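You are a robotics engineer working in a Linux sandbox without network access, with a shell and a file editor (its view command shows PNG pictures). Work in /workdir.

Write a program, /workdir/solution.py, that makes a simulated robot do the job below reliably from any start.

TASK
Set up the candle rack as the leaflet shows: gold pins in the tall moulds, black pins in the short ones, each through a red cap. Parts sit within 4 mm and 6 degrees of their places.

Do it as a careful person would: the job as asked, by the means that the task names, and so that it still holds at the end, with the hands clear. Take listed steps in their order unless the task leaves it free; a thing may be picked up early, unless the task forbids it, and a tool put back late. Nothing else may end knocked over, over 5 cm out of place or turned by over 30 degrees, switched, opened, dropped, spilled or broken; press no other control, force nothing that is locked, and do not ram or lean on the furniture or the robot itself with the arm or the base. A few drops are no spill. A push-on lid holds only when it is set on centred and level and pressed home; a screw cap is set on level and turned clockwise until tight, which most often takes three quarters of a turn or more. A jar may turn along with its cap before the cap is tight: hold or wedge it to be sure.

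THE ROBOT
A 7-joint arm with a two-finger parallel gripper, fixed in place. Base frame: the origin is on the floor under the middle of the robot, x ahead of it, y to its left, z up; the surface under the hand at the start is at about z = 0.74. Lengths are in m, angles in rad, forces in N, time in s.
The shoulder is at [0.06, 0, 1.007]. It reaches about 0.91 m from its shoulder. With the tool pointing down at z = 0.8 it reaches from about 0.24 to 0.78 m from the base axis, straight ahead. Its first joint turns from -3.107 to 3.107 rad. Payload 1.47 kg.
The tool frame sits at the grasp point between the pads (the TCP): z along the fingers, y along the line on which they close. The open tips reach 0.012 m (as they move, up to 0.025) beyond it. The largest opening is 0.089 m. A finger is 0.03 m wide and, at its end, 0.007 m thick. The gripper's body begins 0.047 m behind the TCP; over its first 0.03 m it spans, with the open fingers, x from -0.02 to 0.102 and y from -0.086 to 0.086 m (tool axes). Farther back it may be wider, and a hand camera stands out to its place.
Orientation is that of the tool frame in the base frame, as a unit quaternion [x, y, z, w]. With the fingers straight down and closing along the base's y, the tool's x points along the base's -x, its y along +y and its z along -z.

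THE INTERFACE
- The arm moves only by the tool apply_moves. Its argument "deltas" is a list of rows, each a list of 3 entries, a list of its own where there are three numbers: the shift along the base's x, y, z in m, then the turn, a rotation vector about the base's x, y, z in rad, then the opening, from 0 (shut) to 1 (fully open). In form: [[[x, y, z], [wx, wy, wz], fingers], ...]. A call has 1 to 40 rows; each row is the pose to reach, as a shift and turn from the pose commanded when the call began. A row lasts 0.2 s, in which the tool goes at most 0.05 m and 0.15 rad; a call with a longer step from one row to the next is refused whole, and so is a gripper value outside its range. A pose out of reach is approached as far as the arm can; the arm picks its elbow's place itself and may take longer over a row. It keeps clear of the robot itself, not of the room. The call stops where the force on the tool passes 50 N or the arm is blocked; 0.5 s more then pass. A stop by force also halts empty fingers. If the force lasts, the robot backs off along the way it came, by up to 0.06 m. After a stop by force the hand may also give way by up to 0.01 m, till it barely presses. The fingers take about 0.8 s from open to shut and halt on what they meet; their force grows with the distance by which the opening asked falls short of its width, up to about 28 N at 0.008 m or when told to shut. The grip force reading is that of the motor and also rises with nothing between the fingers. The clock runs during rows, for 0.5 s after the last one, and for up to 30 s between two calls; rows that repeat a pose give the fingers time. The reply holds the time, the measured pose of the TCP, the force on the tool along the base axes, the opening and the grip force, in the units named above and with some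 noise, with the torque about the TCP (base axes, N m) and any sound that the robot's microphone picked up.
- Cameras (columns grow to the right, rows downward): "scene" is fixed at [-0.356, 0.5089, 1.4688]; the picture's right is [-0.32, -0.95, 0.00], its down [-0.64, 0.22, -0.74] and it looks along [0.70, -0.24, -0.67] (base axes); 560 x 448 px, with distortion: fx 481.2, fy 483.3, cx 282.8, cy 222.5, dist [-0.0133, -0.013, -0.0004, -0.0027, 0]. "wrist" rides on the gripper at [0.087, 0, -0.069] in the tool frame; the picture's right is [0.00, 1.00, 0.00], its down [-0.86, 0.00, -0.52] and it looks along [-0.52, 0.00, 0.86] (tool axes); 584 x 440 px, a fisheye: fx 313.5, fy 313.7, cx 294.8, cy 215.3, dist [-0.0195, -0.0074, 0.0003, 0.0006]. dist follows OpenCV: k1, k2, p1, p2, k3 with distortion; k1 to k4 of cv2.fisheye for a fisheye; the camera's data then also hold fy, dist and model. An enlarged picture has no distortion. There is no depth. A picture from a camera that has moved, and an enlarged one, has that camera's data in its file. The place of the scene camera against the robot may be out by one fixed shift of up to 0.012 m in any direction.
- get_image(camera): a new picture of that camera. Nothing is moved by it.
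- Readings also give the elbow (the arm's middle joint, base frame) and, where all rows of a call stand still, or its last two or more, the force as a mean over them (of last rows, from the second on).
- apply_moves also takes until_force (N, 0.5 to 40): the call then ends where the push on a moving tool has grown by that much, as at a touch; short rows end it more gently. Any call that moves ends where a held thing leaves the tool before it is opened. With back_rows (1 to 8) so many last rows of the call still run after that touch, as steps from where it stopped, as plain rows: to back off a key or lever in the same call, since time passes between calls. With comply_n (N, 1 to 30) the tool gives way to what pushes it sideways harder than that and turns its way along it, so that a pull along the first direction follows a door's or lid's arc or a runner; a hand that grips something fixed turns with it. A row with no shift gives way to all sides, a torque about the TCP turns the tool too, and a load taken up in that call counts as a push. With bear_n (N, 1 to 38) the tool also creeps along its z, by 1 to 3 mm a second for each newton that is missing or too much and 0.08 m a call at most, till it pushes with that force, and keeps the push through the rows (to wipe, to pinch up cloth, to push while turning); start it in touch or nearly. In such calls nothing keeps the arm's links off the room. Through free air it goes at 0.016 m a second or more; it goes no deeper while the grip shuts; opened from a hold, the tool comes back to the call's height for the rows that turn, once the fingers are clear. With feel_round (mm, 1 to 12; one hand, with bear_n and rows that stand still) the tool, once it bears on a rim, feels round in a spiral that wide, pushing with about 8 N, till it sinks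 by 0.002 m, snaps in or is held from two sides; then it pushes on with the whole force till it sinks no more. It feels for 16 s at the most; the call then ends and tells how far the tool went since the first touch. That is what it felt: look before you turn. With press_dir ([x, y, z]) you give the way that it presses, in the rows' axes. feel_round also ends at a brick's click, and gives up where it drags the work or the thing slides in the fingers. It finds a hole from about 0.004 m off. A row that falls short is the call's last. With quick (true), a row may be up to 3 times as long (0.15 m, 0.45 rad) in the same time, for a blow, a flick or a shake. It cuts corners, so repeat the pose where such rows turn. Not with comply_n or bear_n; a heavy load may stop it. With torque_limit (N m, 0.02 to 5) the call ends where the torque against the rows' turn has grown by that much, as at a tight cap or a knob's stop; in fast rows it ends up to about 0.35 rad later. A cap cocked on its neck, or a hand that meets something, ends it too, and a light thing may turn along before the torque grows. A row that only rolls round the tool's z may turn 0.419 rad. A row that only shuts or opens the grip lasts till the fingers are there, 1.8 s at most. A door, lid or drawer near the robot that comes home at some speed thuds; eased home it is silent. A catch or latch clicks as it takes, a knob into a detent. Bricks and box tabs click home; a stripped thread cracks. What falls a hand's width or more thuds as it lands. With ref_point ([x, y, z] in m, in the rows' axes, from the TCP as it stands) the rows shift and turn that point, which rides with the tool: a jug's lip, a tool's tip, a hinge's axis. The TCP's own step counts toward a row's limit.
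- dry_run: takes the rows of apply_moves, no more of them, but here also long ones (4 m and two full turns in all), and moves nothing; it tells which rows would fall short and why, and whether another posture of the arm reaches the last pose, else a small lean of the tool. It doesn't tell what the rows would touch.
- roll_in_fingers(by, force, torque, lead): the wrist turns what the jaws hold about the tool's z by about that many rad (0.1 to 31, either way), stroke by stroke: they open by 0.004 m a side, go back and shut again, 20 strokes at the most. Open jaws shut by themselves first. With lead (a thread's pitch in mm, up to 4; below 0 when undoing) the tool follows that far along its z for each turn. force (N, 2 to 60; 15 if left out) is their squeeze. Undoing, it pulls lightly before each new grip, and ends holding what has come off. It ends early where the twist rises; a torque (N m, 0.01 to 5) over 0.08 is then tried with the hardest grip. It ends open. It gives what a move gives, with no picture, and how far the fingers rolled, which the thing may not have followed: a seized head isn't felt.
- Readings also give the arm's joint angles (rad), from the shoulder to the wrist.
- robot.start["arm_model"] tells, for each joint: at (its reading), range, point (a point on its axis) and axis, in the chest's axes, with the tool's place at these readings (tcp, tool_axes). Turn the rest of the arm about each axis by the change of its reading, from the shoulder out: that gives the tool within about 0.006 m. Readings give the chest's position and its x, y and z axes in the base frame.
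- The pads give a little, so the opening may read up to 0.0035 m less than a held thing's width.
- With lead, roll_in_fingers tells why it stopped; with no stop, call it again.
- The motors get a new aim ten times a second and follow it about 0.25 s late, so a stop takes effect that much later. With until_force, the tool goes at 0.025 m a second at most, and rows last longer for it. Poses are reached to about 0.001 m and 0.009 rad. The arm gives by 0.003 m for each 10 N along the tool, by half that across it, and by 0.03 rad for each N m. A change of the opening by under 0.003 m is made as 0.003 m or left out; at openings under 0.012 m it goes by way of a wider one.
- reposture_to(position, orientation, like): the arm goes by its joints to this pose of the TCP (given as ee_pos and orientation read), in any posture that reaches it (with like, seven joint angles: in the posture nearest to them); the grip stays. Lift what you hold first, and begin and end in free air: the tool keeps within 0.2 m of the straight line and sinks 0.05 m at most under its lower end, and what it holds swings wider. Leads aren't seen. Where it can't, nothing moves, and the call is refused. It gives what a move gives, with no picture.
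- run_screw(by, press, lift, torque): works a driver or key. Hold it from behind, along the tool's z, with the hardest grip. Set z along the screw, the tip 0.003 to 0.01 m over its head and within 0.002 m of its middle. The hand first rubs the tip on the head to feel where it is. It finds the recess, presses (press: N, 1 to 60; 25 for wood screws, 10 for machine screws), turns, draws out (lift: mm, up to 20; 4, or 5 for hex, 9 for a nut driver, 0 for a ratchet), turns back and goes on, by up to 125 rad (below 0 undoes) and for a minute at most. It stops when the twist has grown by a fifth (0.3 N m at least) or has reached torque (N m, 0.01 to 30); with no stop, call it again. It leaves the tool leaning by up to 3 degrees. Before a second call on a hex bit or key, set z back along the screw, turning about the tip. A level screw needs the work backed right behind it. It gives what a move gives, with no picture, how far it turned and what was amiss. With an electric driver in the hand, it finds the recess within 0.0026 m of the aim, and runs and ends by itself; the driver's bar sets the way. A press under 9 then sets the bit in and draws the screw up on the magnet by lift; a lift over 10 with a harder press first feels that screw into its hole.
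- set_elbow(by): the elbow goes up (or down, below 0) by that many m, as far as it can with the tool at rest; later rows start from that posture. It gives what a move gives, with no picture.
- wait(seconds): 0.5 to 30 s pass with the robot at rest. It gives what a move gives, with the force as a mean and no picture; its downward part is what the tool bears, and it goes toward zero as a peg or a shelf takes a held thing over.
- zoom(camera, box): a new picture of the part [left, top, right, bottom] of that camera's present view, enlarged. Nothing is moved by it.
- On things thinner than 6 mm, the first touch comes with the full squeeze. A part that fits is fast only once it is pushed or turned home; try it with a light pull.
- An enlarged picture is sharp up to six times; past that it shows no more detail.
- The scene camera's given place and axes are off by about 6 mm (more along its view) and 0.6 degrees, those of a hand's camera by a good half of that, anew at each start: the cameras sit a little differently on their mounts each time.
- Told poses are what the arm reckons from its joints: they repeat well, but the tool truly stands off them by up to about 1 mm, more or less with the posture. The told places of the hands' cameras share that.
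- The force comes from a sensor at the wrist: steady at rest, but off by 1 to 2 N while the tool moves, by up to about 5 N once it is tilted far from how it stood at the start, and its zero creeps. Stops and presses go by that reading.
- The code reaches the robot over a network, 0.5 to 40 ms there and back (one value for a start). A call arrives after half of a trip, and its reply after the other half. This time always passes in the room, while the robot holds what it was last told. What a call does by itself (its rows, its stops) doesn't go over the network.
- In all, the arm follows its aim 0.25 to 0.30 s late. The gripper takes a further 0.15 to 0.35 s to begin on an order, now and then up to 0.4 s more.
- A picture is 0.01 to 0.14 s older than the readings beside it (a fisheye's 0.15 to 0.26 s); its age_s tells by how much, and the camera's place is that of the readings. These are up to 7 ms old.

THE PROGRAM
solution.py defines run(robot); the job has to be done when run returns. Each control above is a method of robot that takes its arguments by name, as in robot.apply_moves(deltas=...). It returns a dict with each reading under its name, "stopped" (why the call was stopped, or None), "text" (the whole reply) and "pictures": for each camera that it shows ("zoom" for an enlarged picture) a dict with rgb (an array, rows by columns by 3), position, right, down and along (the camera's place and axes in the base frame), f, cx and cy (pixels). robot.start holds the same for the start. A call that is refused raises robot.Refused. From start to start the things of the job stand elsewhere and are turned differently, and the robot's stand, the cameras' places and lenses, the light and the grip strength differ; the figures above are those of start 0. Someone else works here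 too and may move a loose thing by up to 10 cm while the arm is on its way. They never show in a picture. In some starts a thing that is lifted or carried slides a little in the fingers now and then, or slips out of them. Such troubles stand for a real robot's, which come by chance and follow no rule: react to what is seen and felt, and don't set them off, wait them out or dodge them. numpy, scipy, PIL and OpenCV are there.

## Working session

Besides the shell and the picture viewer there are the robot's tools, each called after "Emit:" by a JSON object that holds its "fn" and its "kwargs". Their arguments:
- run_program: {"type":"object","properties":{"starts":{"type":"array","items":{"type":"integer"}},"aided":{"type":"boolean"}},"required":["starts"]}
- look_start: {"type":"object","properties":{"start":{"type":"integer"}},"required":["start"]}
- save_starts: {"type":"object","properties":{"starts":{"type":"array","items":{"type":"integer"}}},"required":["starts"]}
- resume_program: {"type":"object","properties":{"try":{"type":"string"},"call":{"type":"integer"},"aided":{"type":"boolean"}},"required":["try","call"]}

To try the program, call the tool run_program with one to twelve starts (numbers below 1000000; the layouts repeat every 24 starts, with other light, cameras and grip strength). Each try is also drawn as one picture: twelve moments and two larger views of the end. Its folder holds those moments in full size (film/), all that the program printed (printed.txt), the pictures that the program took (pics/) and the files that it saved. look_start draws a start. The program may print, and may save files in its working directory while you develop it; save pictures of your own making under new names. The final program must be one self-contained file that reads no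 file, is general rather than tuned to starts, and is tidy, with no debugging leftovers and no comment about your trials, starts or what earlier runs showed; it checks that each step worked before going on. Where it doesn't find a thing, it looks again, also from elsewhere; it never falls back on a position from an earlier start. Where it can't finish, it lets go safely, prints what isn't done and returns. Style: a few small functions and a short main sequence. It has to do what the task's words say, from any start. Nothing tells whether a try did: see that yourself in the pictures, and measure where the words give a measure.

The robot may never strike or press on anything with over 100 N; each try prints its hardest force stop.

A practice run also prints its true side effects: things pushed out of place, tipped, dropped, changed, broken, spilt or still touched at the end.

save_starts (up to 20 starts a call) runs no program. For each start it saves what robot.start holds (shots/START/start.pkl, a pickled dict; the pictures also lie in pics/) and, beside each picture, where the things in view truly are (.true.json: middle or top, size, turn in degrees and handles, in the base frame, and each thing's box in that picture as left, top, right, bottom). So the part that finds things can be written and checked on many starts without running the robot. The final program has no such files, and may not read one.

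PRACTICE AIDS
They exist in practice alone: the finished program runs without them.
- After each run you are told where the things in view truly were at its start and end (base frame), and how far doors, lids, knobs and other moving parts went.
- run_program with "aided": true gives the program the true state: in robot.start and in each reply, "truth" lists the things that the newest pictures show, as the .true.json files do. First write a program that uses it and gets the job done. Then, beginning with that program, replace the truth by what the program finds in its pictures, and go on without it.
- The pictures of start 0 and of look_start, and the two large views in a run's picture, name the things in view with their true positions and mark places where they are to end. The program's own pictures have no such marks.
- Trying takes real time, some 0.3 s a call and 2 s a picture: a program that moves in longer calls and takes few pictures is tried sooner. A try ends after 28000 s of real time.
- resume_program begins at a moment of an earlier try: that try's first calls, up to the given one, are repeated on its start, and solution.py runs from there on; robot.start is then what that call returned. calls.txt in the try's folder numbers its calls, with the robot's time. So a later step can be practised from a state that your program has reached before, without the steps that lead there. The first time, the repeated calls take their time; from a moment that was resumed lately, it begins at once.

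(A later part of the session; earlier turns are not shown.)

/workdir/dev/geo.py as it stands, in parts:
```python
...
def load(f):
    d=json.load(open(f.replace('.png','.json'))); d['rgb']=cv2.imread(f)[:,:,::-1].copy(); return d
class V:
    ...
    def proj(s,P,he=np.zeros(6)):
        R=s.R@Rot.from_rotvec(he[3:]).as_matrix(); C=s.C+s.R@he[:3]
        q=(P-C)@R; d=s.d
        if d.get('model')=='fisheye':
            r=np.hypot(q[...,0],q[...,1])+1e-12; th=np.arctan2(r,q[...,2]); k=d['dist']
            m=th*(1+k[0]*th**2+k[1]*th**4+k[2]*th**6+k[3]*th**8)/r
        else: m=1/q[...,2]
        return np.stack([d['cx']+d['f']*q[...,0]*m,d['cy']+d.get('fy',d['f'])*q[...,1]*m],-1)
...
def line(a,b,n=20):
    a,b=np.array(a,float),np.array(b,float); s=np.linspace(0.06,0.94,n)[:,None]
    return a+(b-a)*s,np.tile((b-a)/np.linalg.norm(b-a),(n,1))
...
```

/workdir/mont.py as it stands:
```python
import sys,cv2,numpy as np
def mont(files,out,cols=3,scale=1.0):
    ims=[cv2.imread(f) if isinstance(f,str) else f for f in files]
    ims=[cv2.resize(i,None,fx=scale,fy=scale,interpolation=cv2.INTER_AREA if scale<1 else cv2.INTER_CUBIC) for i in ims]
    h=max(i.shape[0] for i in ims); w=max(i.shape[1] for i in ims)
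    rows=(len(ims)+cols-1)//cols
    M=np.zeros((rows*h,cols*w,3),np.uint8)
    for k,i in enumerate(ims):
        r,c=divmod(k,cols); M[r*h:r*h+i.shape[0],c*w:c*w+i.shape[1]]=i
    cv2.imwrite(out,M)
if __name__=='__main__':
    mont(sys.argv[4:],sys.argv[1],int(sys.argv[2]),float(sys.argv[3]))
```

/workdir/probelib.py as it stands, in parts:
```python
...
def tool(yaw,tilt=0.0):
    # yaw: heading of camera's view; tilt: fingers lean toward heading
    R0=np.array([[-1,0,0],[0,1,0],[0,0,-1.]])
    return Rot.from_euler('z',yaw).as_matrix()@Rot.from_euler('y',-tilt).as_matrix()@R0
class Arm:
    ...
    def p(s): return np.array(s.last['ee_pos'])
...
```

View /workdir/m.png

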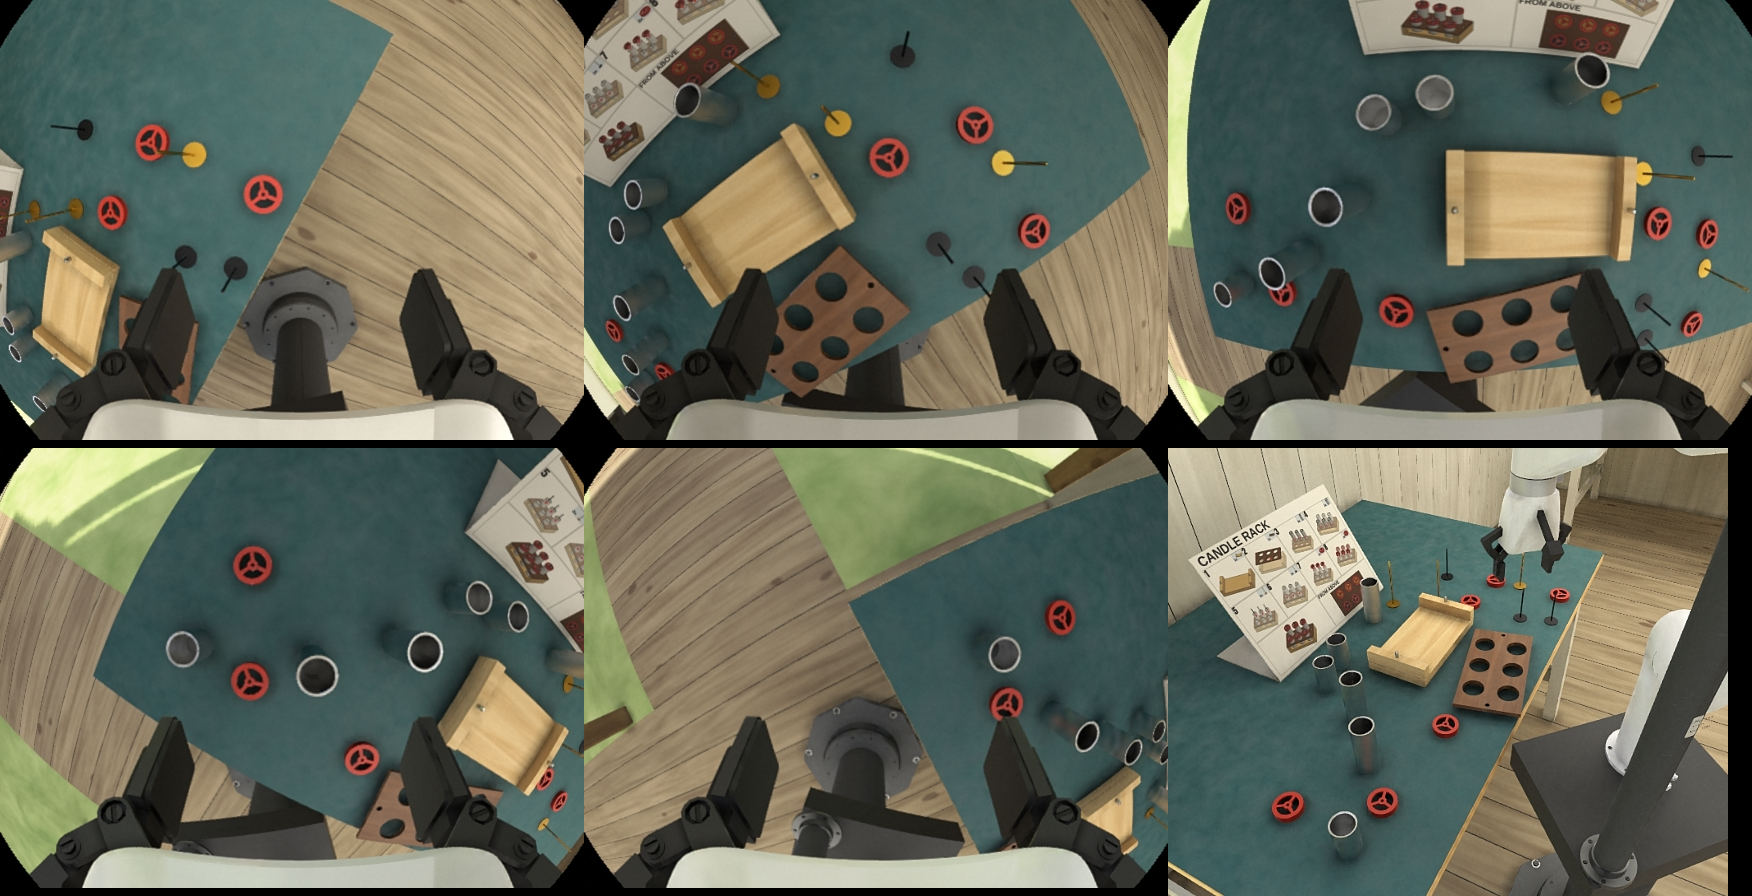

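View /workdir/m2.png

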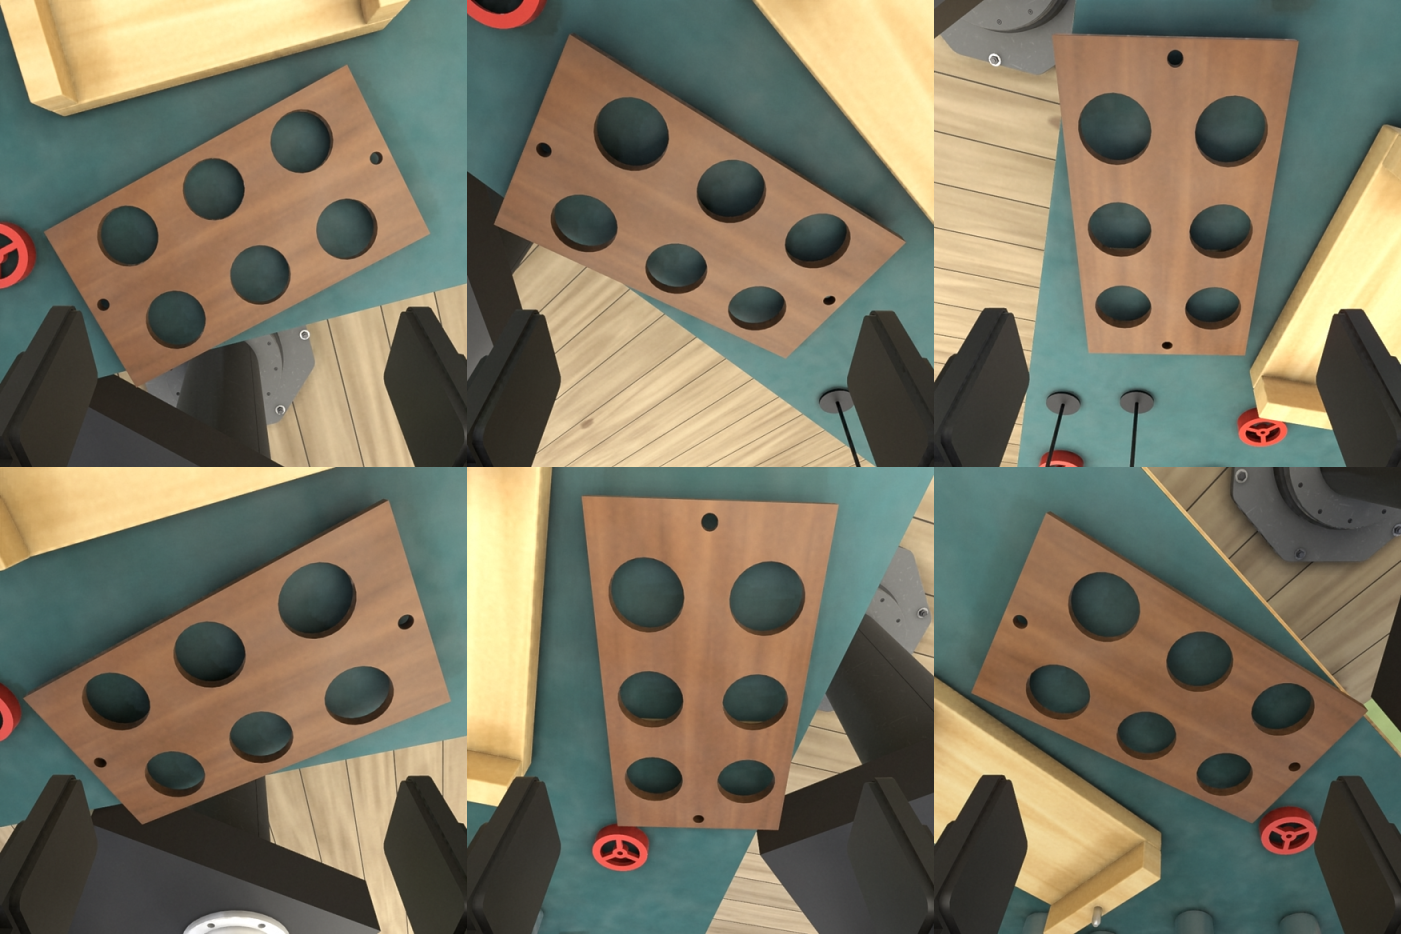

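```bash
cd /workdir && python3 - <<'E'
import glob
from mont import mont
fs=[]
for s in range(12):
    w=sorted(glob.glob(f'runs/008_start{s}/pics/*_wrist.png'))
    fs.append(w[3])
mont(fs,'m.png',4,0.8)
print(sorted(glob.glob('runs/00[4-7]*/pics/*.png')))
E
```

```text
['runs/004_start0/pics/000_scene.png', 'runs/004_start0/pics/000_wrist.png', 'runs/004_start0/pics/004_wrist.png', 'runs/004_start0/pics/005_zoom.png', 'runs/004_start0/pics/008_zoom.png', 'runs/004_start0/pics/010_zoom.png', 'runs/004_start0/pics/012_zoom.png', 'runs/004_start0/pics/016_zoom.png', 'runs/004_start0/pics/018_zoom.png', 'runs/004_start0/pics/021_zoom.png', 'runs/004_start0/pics/023_zoom.png', 'runs/004_start0/pics/026_zoom.png', 'runs/004_start0/pics/029_zoom.png', 'runs/004_start0/pics/032_zoom.png', 'runs/004_start0/pics/033_zoom.png', 'runs/004_start0/pics/034_zoom.png', 'runs/004_start0/pics/036_wrist.png', 'runs/004_start0/pics/037_zoom.png', 'runs/005_start0/pics/000_scene.png', 'runs/005_start0/pics/000_wrist.png', 'runs/005_start0/pics/024_zoom.png', 'runs/005_start0/pics/028_zoom.png', 'runs/005_start0/pics/033_zoom.png', 'runs/005_start0/pics/037_zoom.png', 'runs/005_start0/pics/040_zoom.png', 'runs/005_start0/pics/044_zoom.png', 'runs/005_start0/pics/049_zoom.png', 'runs/005_start0/pics/054_zoom.png', 'runs/005_start0/pics/055_zoom.png', 'runs/005_start0/pics/058_zoom.png', 'runs/005_start0/pics/059_zoom.png', 'runs/005_start0/pics/063_zoom.png', 'runs/005_start0/pics/064_zoom.png', 'runs/005_start0/pics/068_zoom.png', 'runs/005_start0/pics/069_wrist.png', 'runs/005_start0/pics/071_zoom.png', 'runs/005_start0/pics/072_wrist.png', 'runs/005_start0/pics/074_zoom.png', 'runs/005_start0/pics/075_wrist.png', 'runs/005_start0/pics/078_zoom.png', 'runs/005_start0/pics/079_wrist.png',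 'runs/006_start0/pics/000_scene.png', 'runs/006_start0/pics/000_wrist.png', 'runs/006_start0/pics/005_zoom.png', 'runs/006_start0/pics/008_zoom.png', 'runs/006_start0/pics/010_zoom.png', 'runs/006_start0/pics/013_zoom.png', 'runs/006_start0/pics/015_zoom.png', 'runs/006_start0/pics/017_zoom.png', 'runs/006_start0/pics/019_zoom.png', 'runs/006_start0/pics/022_zoom.png', 'runs/006_start0/pics/024_zoom.png', 'runs/006_start0/pics/026_zoom.png', 'runs/006_start0/pics/028_zoom.png', 'runs/006_start0/pics/031_zoom.png', 'runs/006_start0/pics/034_zoom.png', 'runs/006_start0/pics/039_zoom.png', 'runs/006_start0/pics/042_zoom.png', 'runs/006_start0/pics/046_zoom.png', 'runs/006_start0/pics/051_zoom.png', 'runs/006_start0/pics/056_zoom.png', 'runs/006_start0/pics/059_zoom.png', 'runs/006_start0/pics/064_zoom.png', 'runs/006_start0/pics/068_zoom.png', 'runs/006_start0/pics/069_zoom.png', 'runs/006_start0/pics/112_wrist.png', 'runs/006_start0/pics/116_wrist.png', 'runs/006_start0/pics/117_zoom.png', 'runs/006_start0/pics/119_wrist.png', 'runs/006_start0/pics/120_zoom.png', 'runs/006_start0/pics/123_wrist.png', 'runs/006_start0/pics/125_zoom.png', 'runs/006_start0/pics/127_wrist.png', 'runs/006_start0/pics/129_wrist.png', 'runs/006_start0/pics/130_zoom.png', 'runs/006_start0/pics/134_wrist.png', 'runs/006_start0/pics/135_zoom.png', 'runs/006_start0/pics/138_zoom.png', 'runs/006_start0/pics/141_zoom.png', 'runs/007_start0/pics/000_scene.png', 'runs/007_start0/pics/000_wrist.png', 'runs/007_start0/pics/012_wrist.png', 'runs/007_start0/pics/013_zoom.png', 'runs/007_start0/pics/026_wrist.png', 'runs/007_start0/pics/027_zoom.png', 'runs/007_start0/pics/040_wrist.png', 'runs/007_start0/pics/041_zoom.png', 'runs/007_start0/pics/054_wrist.png', 'runs/007_start0/pics/055_zoom.png', 'runs/007_start4/pics/000_scene.png',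 'runs/007_start4/pics/000_wrist.png', 'runs/007_start4/pics/011_wrist.png', 'runs/007_start4/pics/012_zoom.png', 'runs/007_start4/pics/025_wrist.png', 'runs/007_start4/pics/026_zoom.png', 'runs/007_start4/pics/039_wrist.png', 'runs/007_start4/pics/040_zoom.png', 'runs/007_start4/pics/053_wrist.png', 'runs/007_start4/pics/054_zoom.png']
```

View /workdir/m.png

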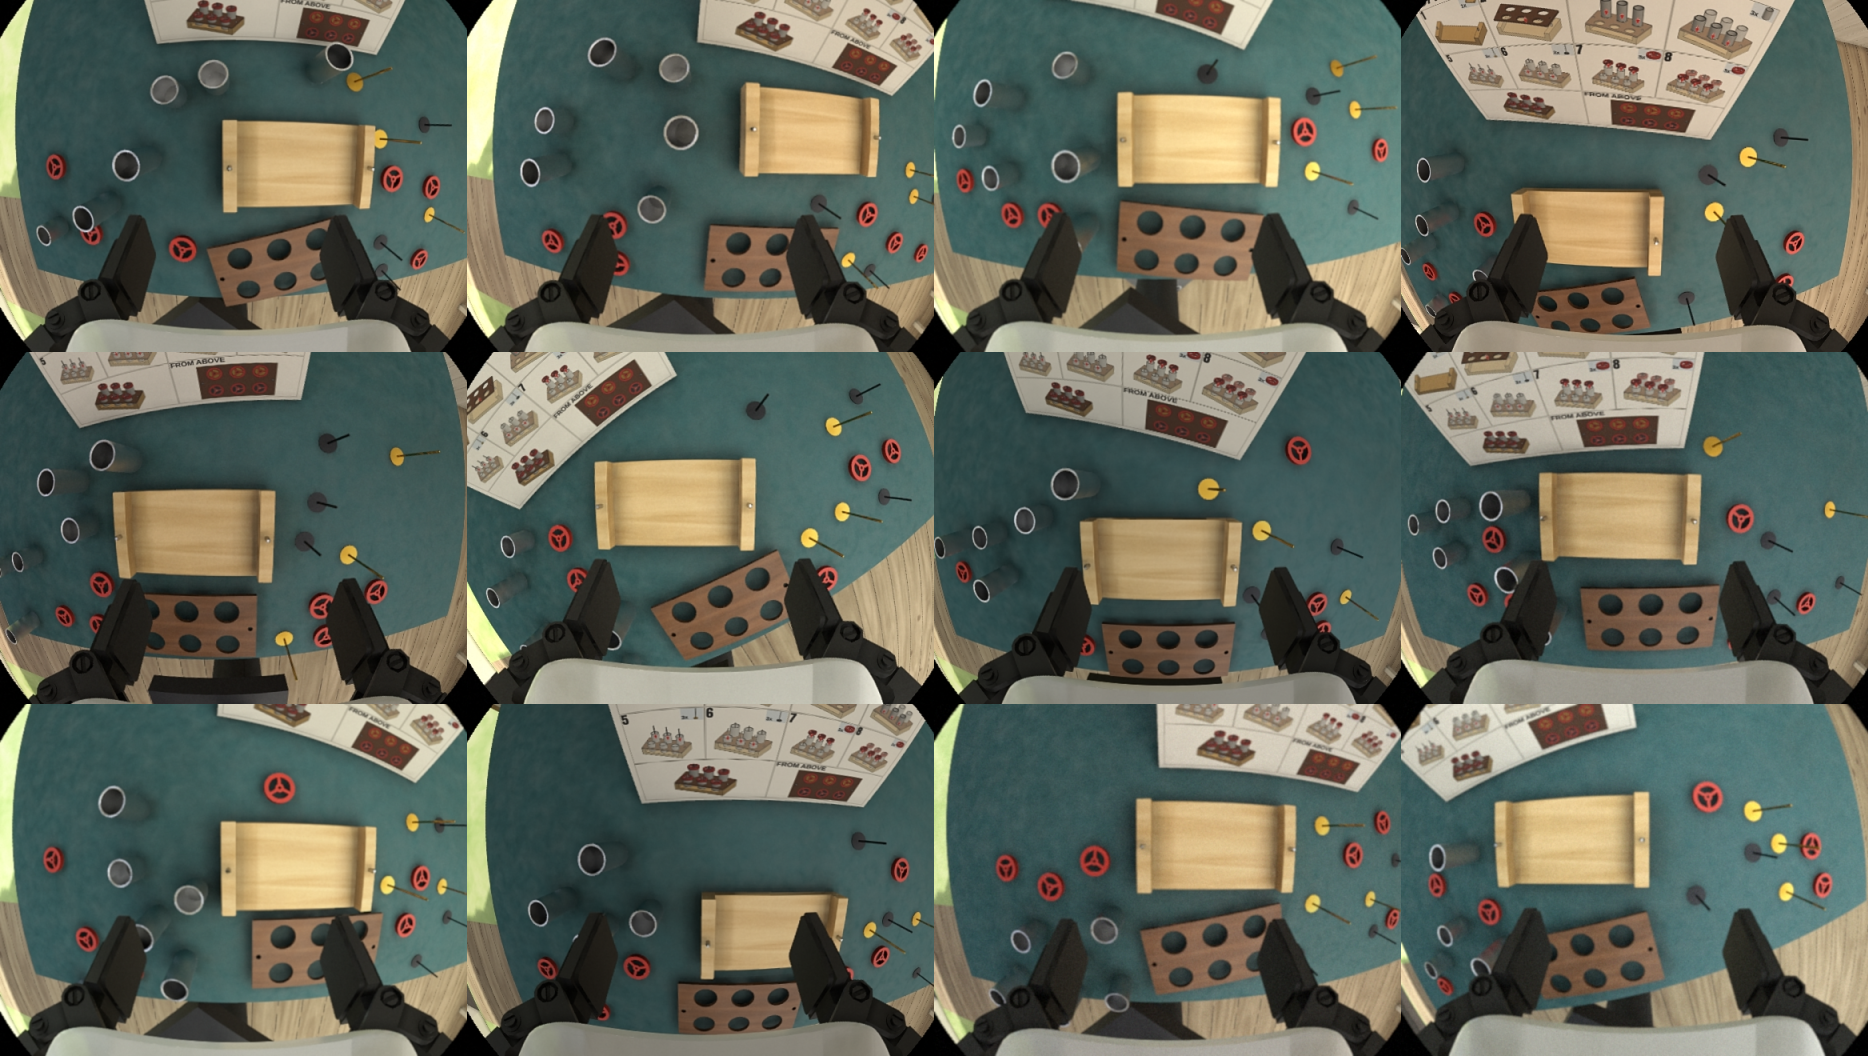

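```bash
cd /workdir && python3 mont.py m.png 4 0.8 runs/005_start0/pics/0{24,28,33,37,40,44,49,54,55,58,59,63}_zoom.png && python3 mont.py m2.png 4 0.8 runs/005_start0/pics/0{68,71,74,78}_zoom.png runs/005_start0/pics/0{69,72,75}_wrist.png runs/004_start0/pics/005_zoom.png
```

```text
(no output)
```

View /workdir/m.png

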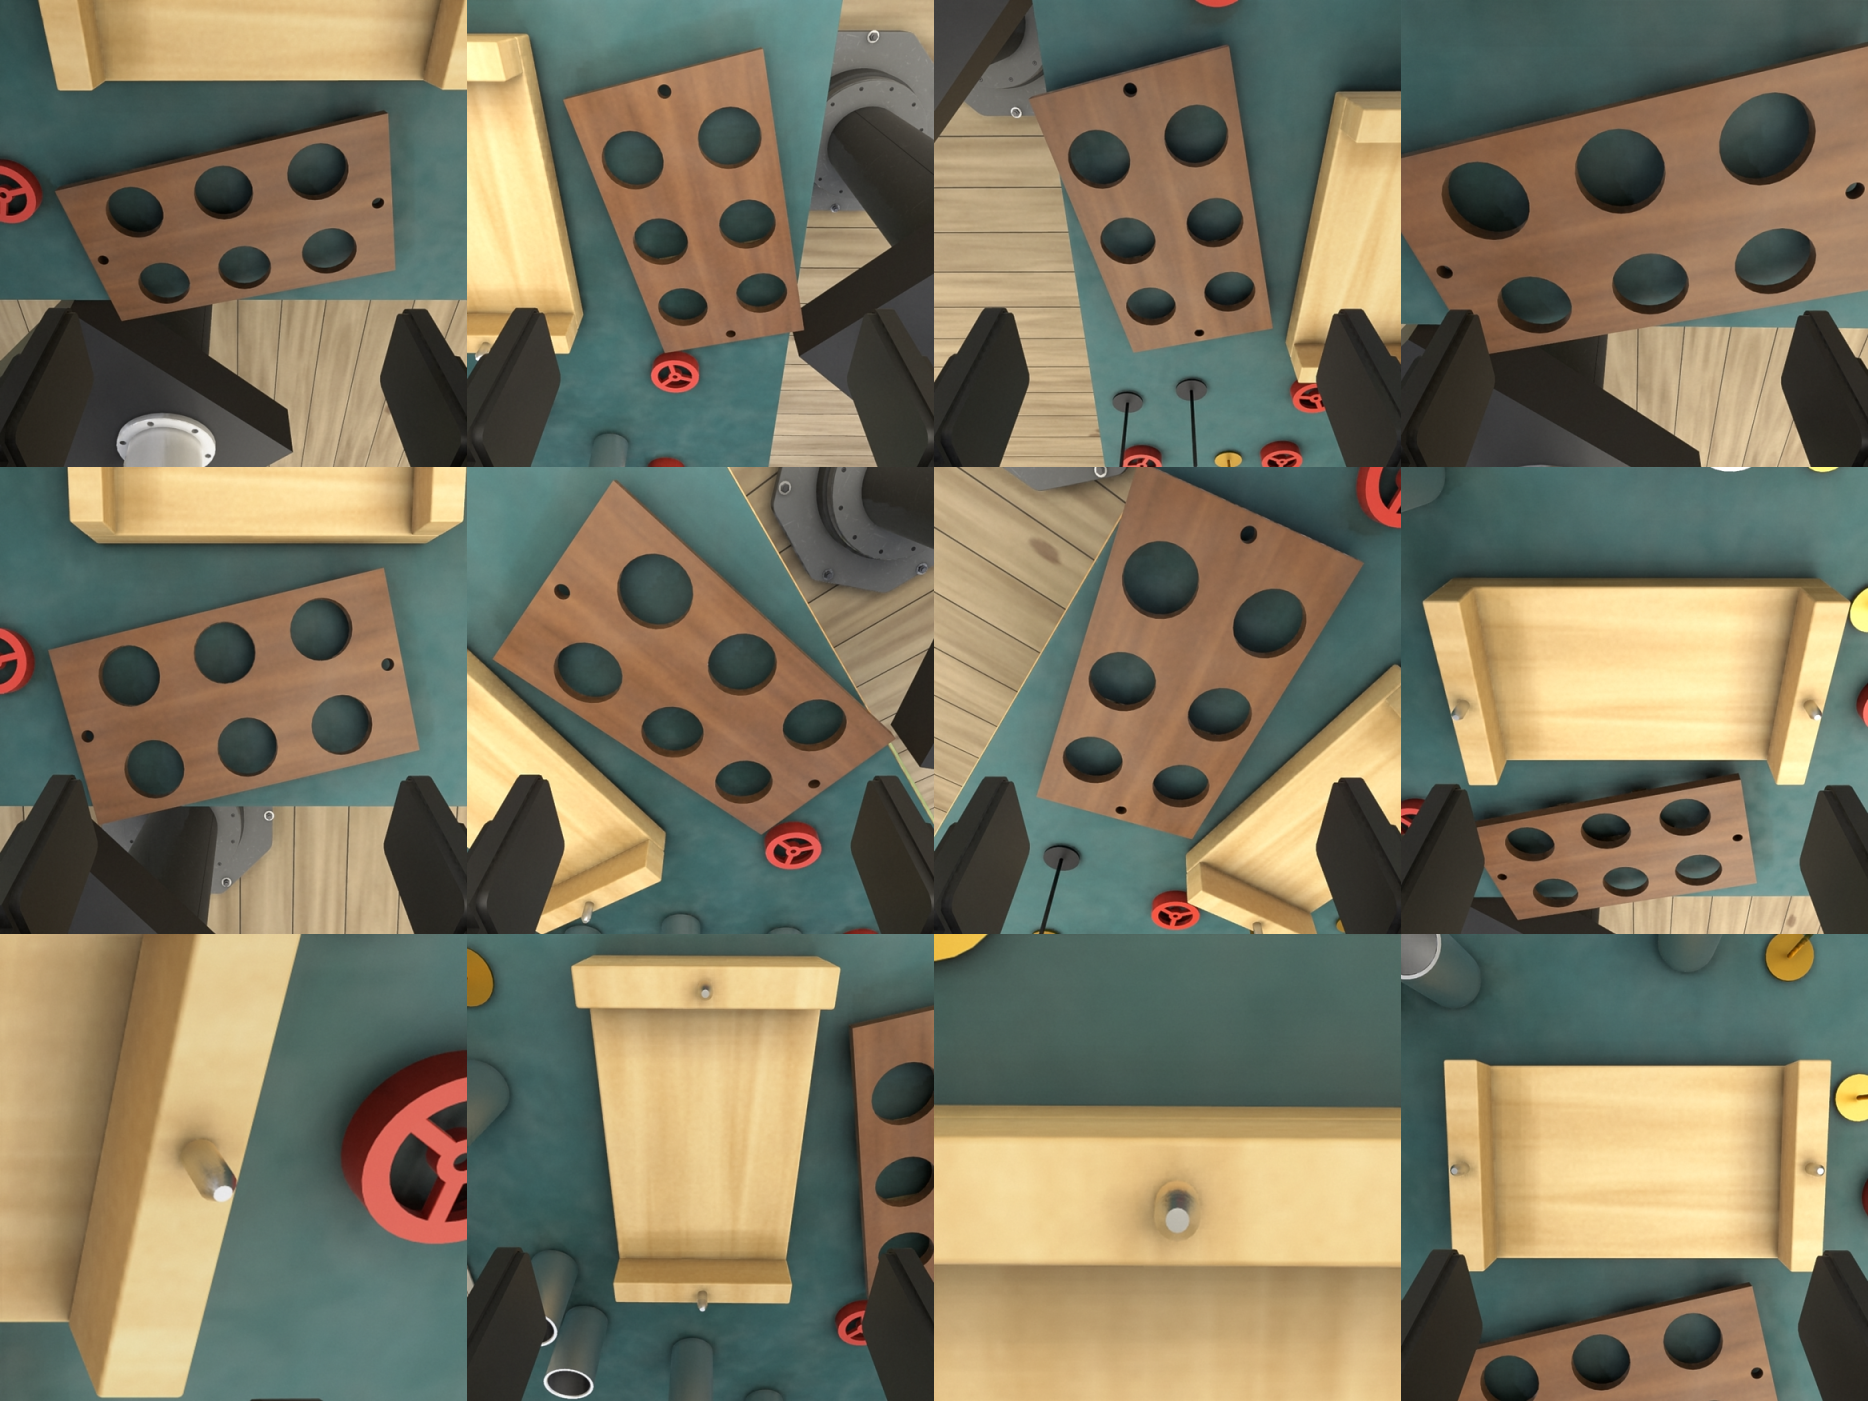

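View /workdir/m2.png

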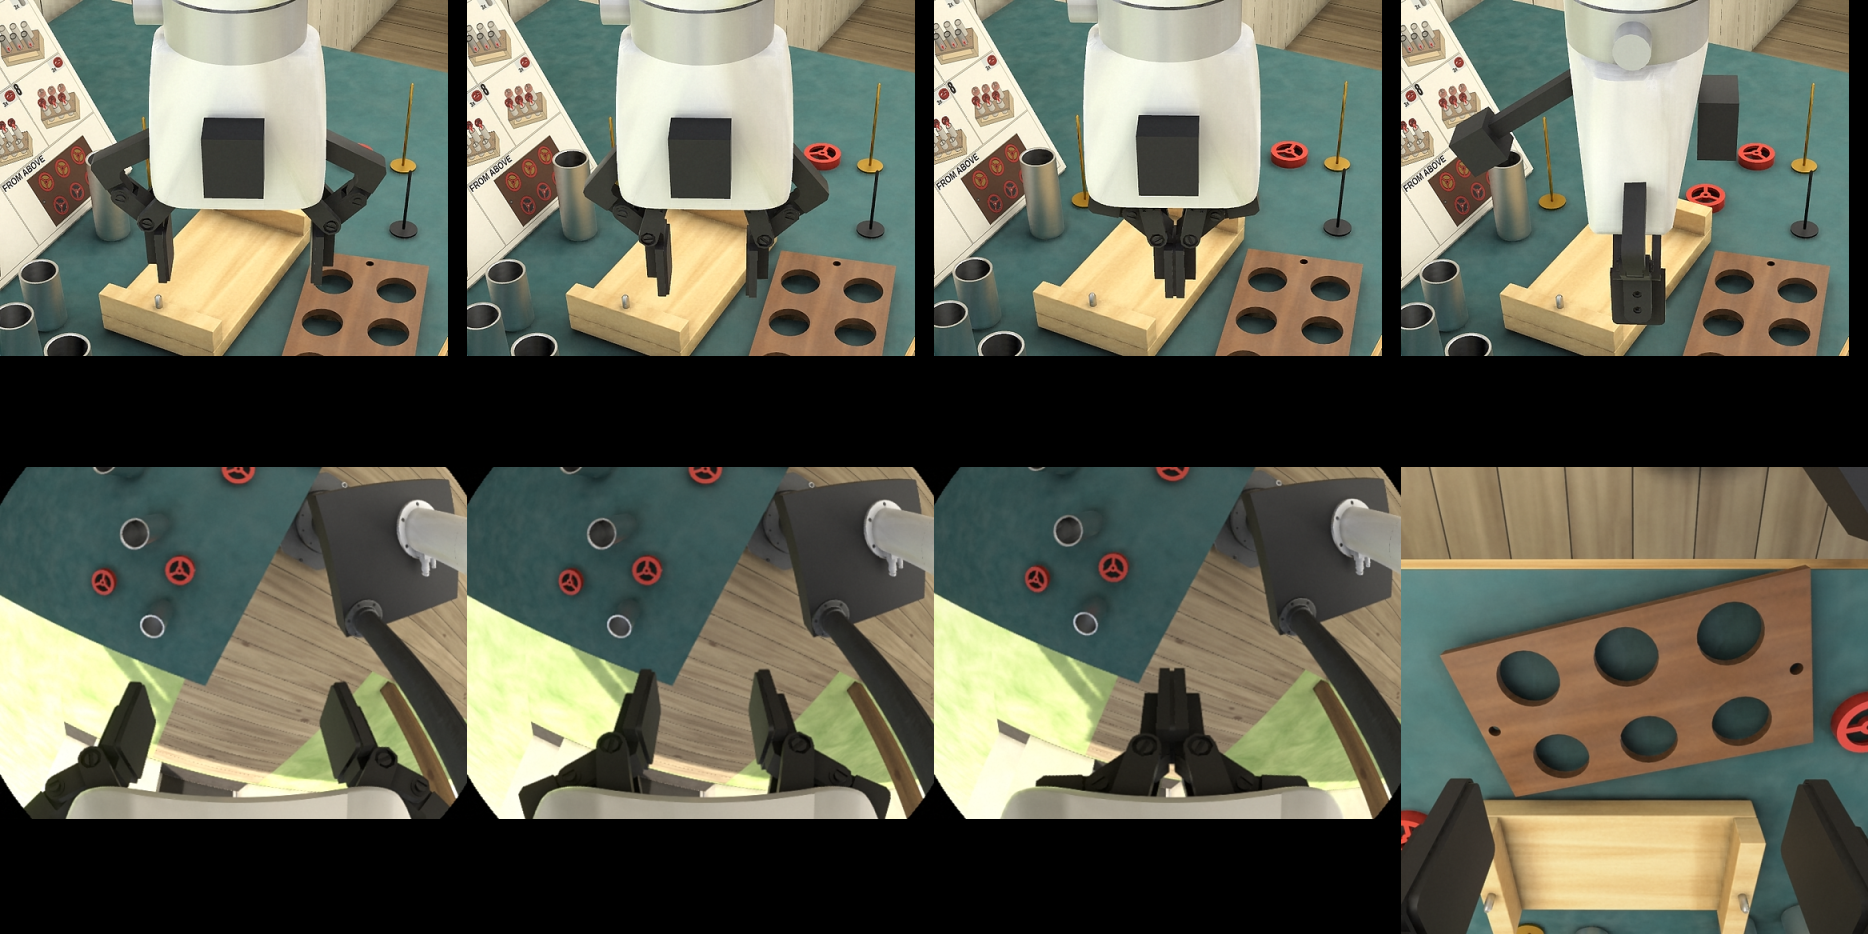

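```bash
cd /workdir && python3 - <<'E'
import glob
from mont import mont
w=sorted(glob.glob('runs/008_start3/pics/*_wrist.png'))
mont([w[2],w[3],w[4],'runs/008_start3/pics/000_scene.png'],'m.png',2,1.5)
print(w)
E
cat runs/005_start0/pics/068_zoom.json; cat runs/005_start0/pics/069_wrist.json; cat runs/005_start0/pics/079_wrist.json; cat dev/he0.json
```

```text
['runs/008_start3/pics/000_wrist.png', 'runs/008_start3/pics/003_wrist.png', 'runs/008_start3/pics/006_wrist.png', 'runs/008_start3/pics/008_wrist.png', 'runs/008_start3/pics/011_wrist.png', 'runs/008_start3/pics/013_wrist.png']
{"position": [-0.356, 0.5089, 1.4688], "right": [-0.3208, -0.9472, 0.0], "down": [-0.6375, 0.2159, -0.7396], "along": [0.7005, -0.2372, -0.6731], "f": 1192.5, "cx": 332.0, "cy": 416.9, "age_s": 0.099}{"position": [0.1818, 0.3509, 1.1688], "right": [-0.3444, -0.9389, 0.0003], "down": [-0.8039, 0.295, 0.5165], "along": [-0.4849, 0.1776, -0.8563], "f": 313.5, "cx": 294.8, "cy": 215.3, "fy": 313.7, "dist": [-0.0195, -0.0074, 0.0003, 0.0006], "model": "fisheye", "age_s": 0.243}{"position": [0.1301, 0.4616, 1.1686], "right": [0.9379, -0.3469, 0.0011], "down": [-0.2975, -0.8024, 0.5174], "along": [-0.1786, -0.4855, -0.8557], "f": 313.5, "cx": 294.8, "cy": 215.3, "fy": 313.7, "dist": [-0.0195, -0.0074, 0.0003, 0.0006], "model": "fisheye", "age_s": 0.245}{"x": 0.354961398597985, "y": 0.17254711679996282, "z": 0.7636081607029127, "yaw": -0.5419896883238084, "px": 0.07403926236007757, "py": 0.03700871151671959, "r": 0.023045425368159407, "dx": 0.11702617285823314, "dr": 0.0046290087380981525, "L": 0.12805032480582493, "W": 0.06998349051385158, "h0": -0.0013167365700576983, "h1": 0.0001440480061405525, "h2": -0.007092410272855334, "h3": -0.0018737023463490945, "h4": -0.0006866291952923702, "h5": -0.008314886380600718}
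```

View /workdir/m.png

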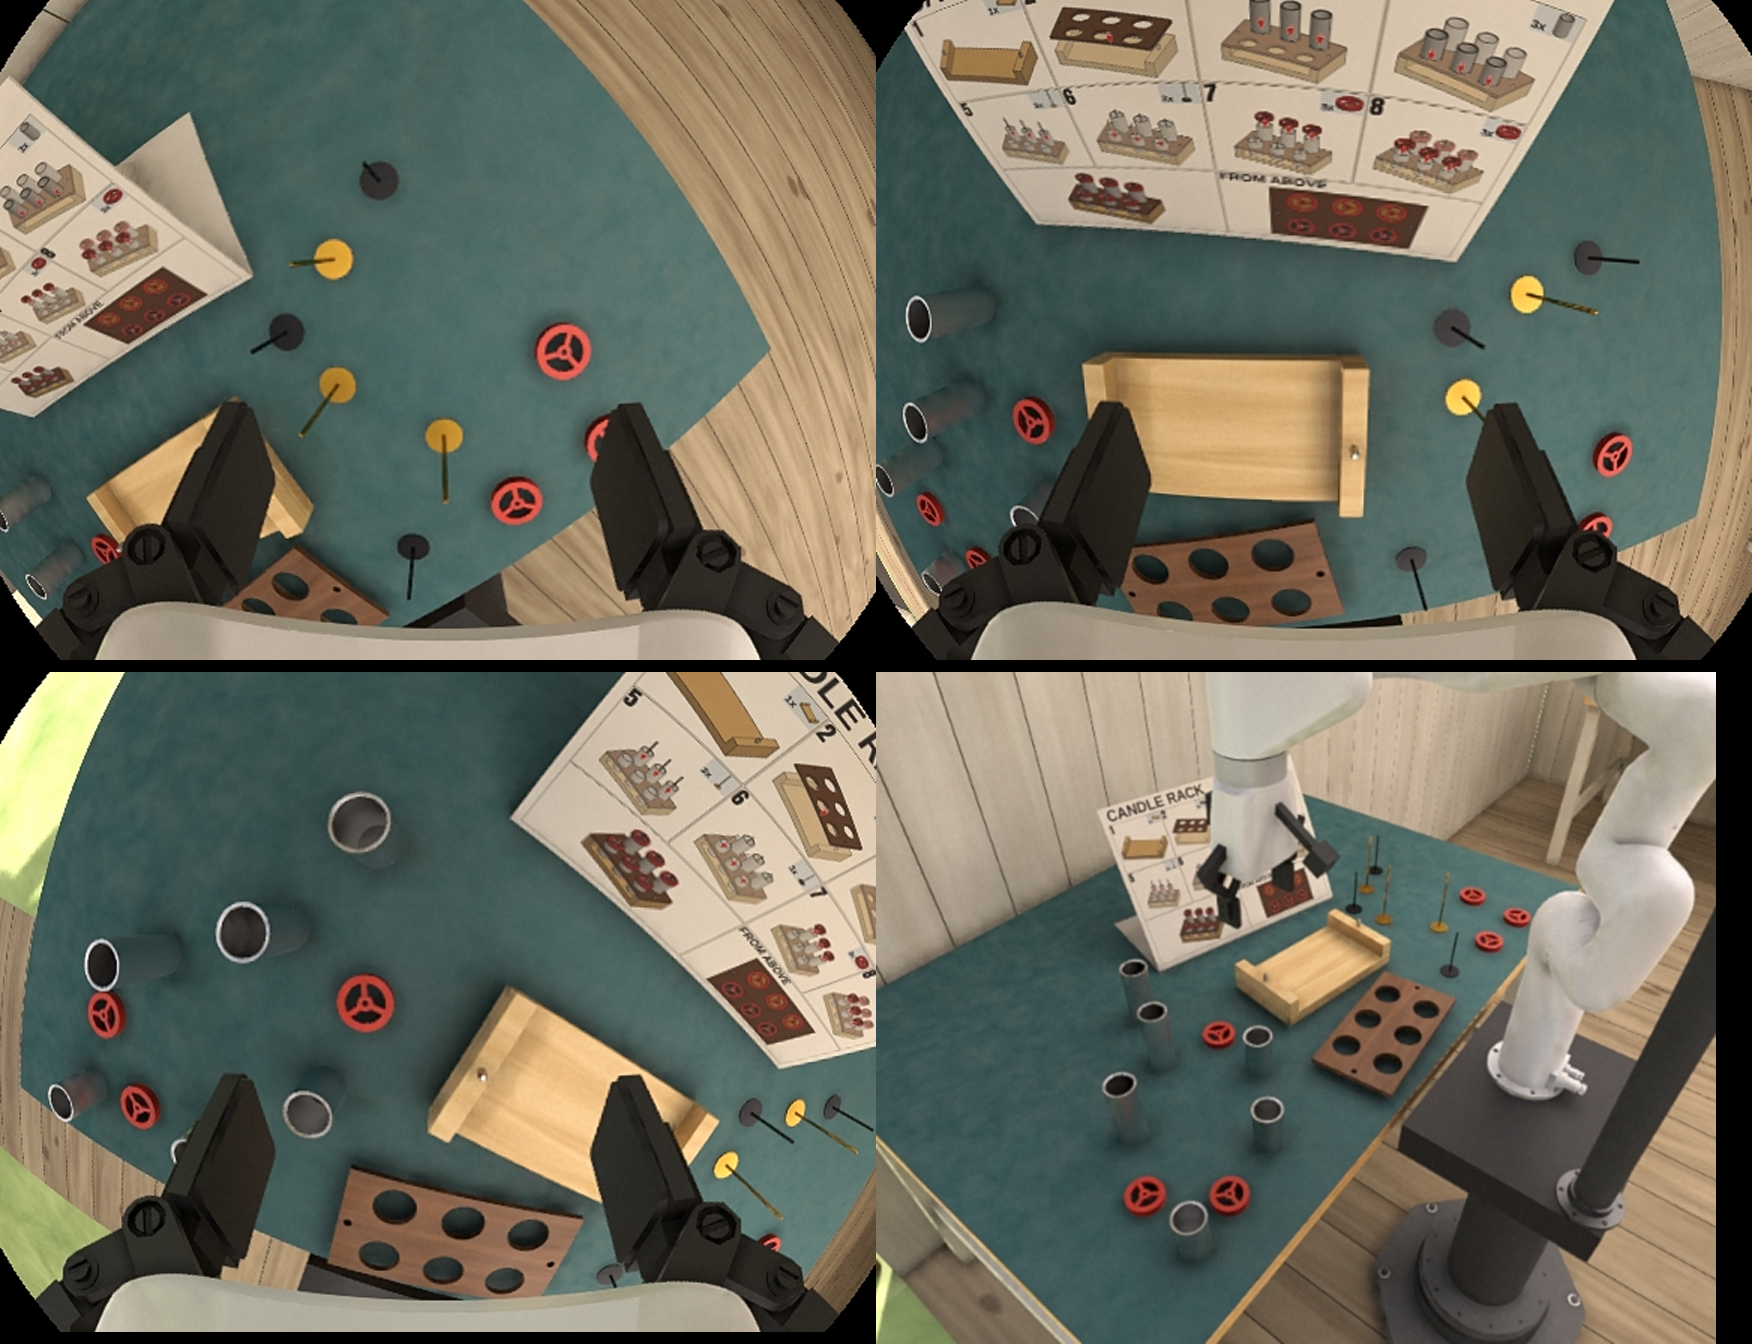

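```bash
cd /workdir && cat > dev/t1.py <<'E'
import sys; sys.path.insert(0,'dev'); sys.path.insert(0,'.')
from geo import *
from mont import mont
def ray(v,u,w):
    d=v.d; x=(u-d['cx'])/d['f']; y=(w-d['cy'])/d.get('fy',d['f'])
    if d.get('model')=='fisheye':
        x,y=cv2.fisheye.undistortPoints(np.array([[[x,y]]]),np.eye(3),np.array(d['dist']))[0,0]
    return v.R@np.array([x,y,1.])
def onz(v,u,w,z=0.74):
    r=ray(v,u/1.5,w/1.5); return v.C+r*(z-v.C[2])/r[2]
A,B,C=[V(load(f'runs/008_start3/pics/{n}_wrist.png')) for n in('006','008','011')]; S=V(load('runs/008_start3/pics/000_scene.png'))
BL=onz(B,161,223);BR=onz(B,582,261);print(BL,BR,np.linalg.norm(BL-BR),onz(A,252,277),onz(C,511,146),onz(C,779,396),onz(S,284,299))
ex=(BR-BL)/np.linalg.norm(BR-BL); ey=np.cross([0,0,1],ex)
def side(v,u,w,O):
    r=ray(v,u/1.5,w/1.5); t=((O-v.C)@ex)/(r@ex); p=v.C+t*r-O; return round(p@ey,3),round(p[2],3),round(np.degrees(np.arctan2(p@ey,p[2])),1)
print(side(A,10,78,BR),side(B,739,0,BR),side(B,30,50,BL),side(S,222,138,BL),side(S,417,90,BR),'prop',side(A,190,113,BR),side(A,118,165,BR),(onz(A,190,113)-BR)@np.array([ex,ey]).T)
E
python3 dev/t1.py
cat > dev/t2.py <<'E'
import sys; sys.path.insert(0,'dev'); sys.path.insert(0,'.')
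from geo import *
from mont import mont
from probelib import tool
def boxes(w):
    tip=np.interp(w,[0,18,36,48.8,58,70.8,88.8],[24,24.7,23.9,22.4,20.9,18.2,12]); h=w/2
    B=[]
    for s in(1,-1):
        for (x,y0,y1,z0,z1) in [(15,h,h+7,tip-16,tip),(15,h,h+11,tip-36,tip-16),(12,h,h+22,tip-56,tip-36),(8,h,h+42,tip-95,tip-52)]:
            B.append((-x,x,min(s*y0,s*y1),max(s*y0,s*y1),z0,z1))
    B+=[(-22,22,-52,52,-85,-47),(-38,38,-52,52,-150,-85),(-55,-30,-18,18,-135,-82),(72,104,-13,13,-88,-54),(30,85,-7,7,-130,-85)]
    return np.array(B)/1000
ims=[]
for n,yaw,w in[('068',160,88.8),('071',160,48.8),('074',160,0),('078',250,88.8)]:
    v=V(load(f'runs/005_start0/pics/{n}_zoom.png')); im=cv2.resize(v.d['rgb'][:,:,::-1],None,fx=1.6,fy=1.6,interpolation=cv2.INTER_CUBIC)
    R=tool(np.radians(yaw)); p=np.array([0.1,0.38,1.1])
    for b in boxes(w):
        c=np.array([[b[i],b[2+j],b[4+k]] for i in(0,1) for j in(0,1) for k in(0,1)])
        uv=(v.proj(c@R.T+p)+[float(sys.argv[1]),float(sys.argv[2])])*1.6
        for i in range(8):
            for m in(1,2,4):
                if not i&m: cv2.line(im,tuple(uv[i].astype(int)),tuple(uv[i|m].astype(int)),(255,0,255),1,cv2.LINE_AA)
    ims.append(im)
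mont(ims,'m.png',2,1)
E
python3 dev/t2.py 0 0
```

```text
[0.70816992 0.19238435 0.74      ] [ 0.59618494 -0.21698231  0.74      ] 0.42440747301847725 [ 0.59987217 -0.21415736  0.74      ] [0.7040172  0.19024337 0.74      ] [ 0.59287434 -0.21610134  0.74      ] [0.71799074 0.1726436  0.74      ]
(np.float64(0.15), np.float64(0.262), np.float64(29.7)) (np.float64(0.144), np.float64(0.25), np.float64(30.0)) (np.float64(0.118), np.float64(0.223), np.float64(28.0)) (np.float64(0.114), np.float64(0.285), np.float64(21.8)) (np.float64(0.143), np.float64(0.257), np.float64(29.1)) prop (np.float64(0.192), np.float64(0.002), np.float64(89.4)) (np.float64(0.1), np.float64(0.164), np.float64(31.4)) [-0.00080637  0.1929651 ]
```

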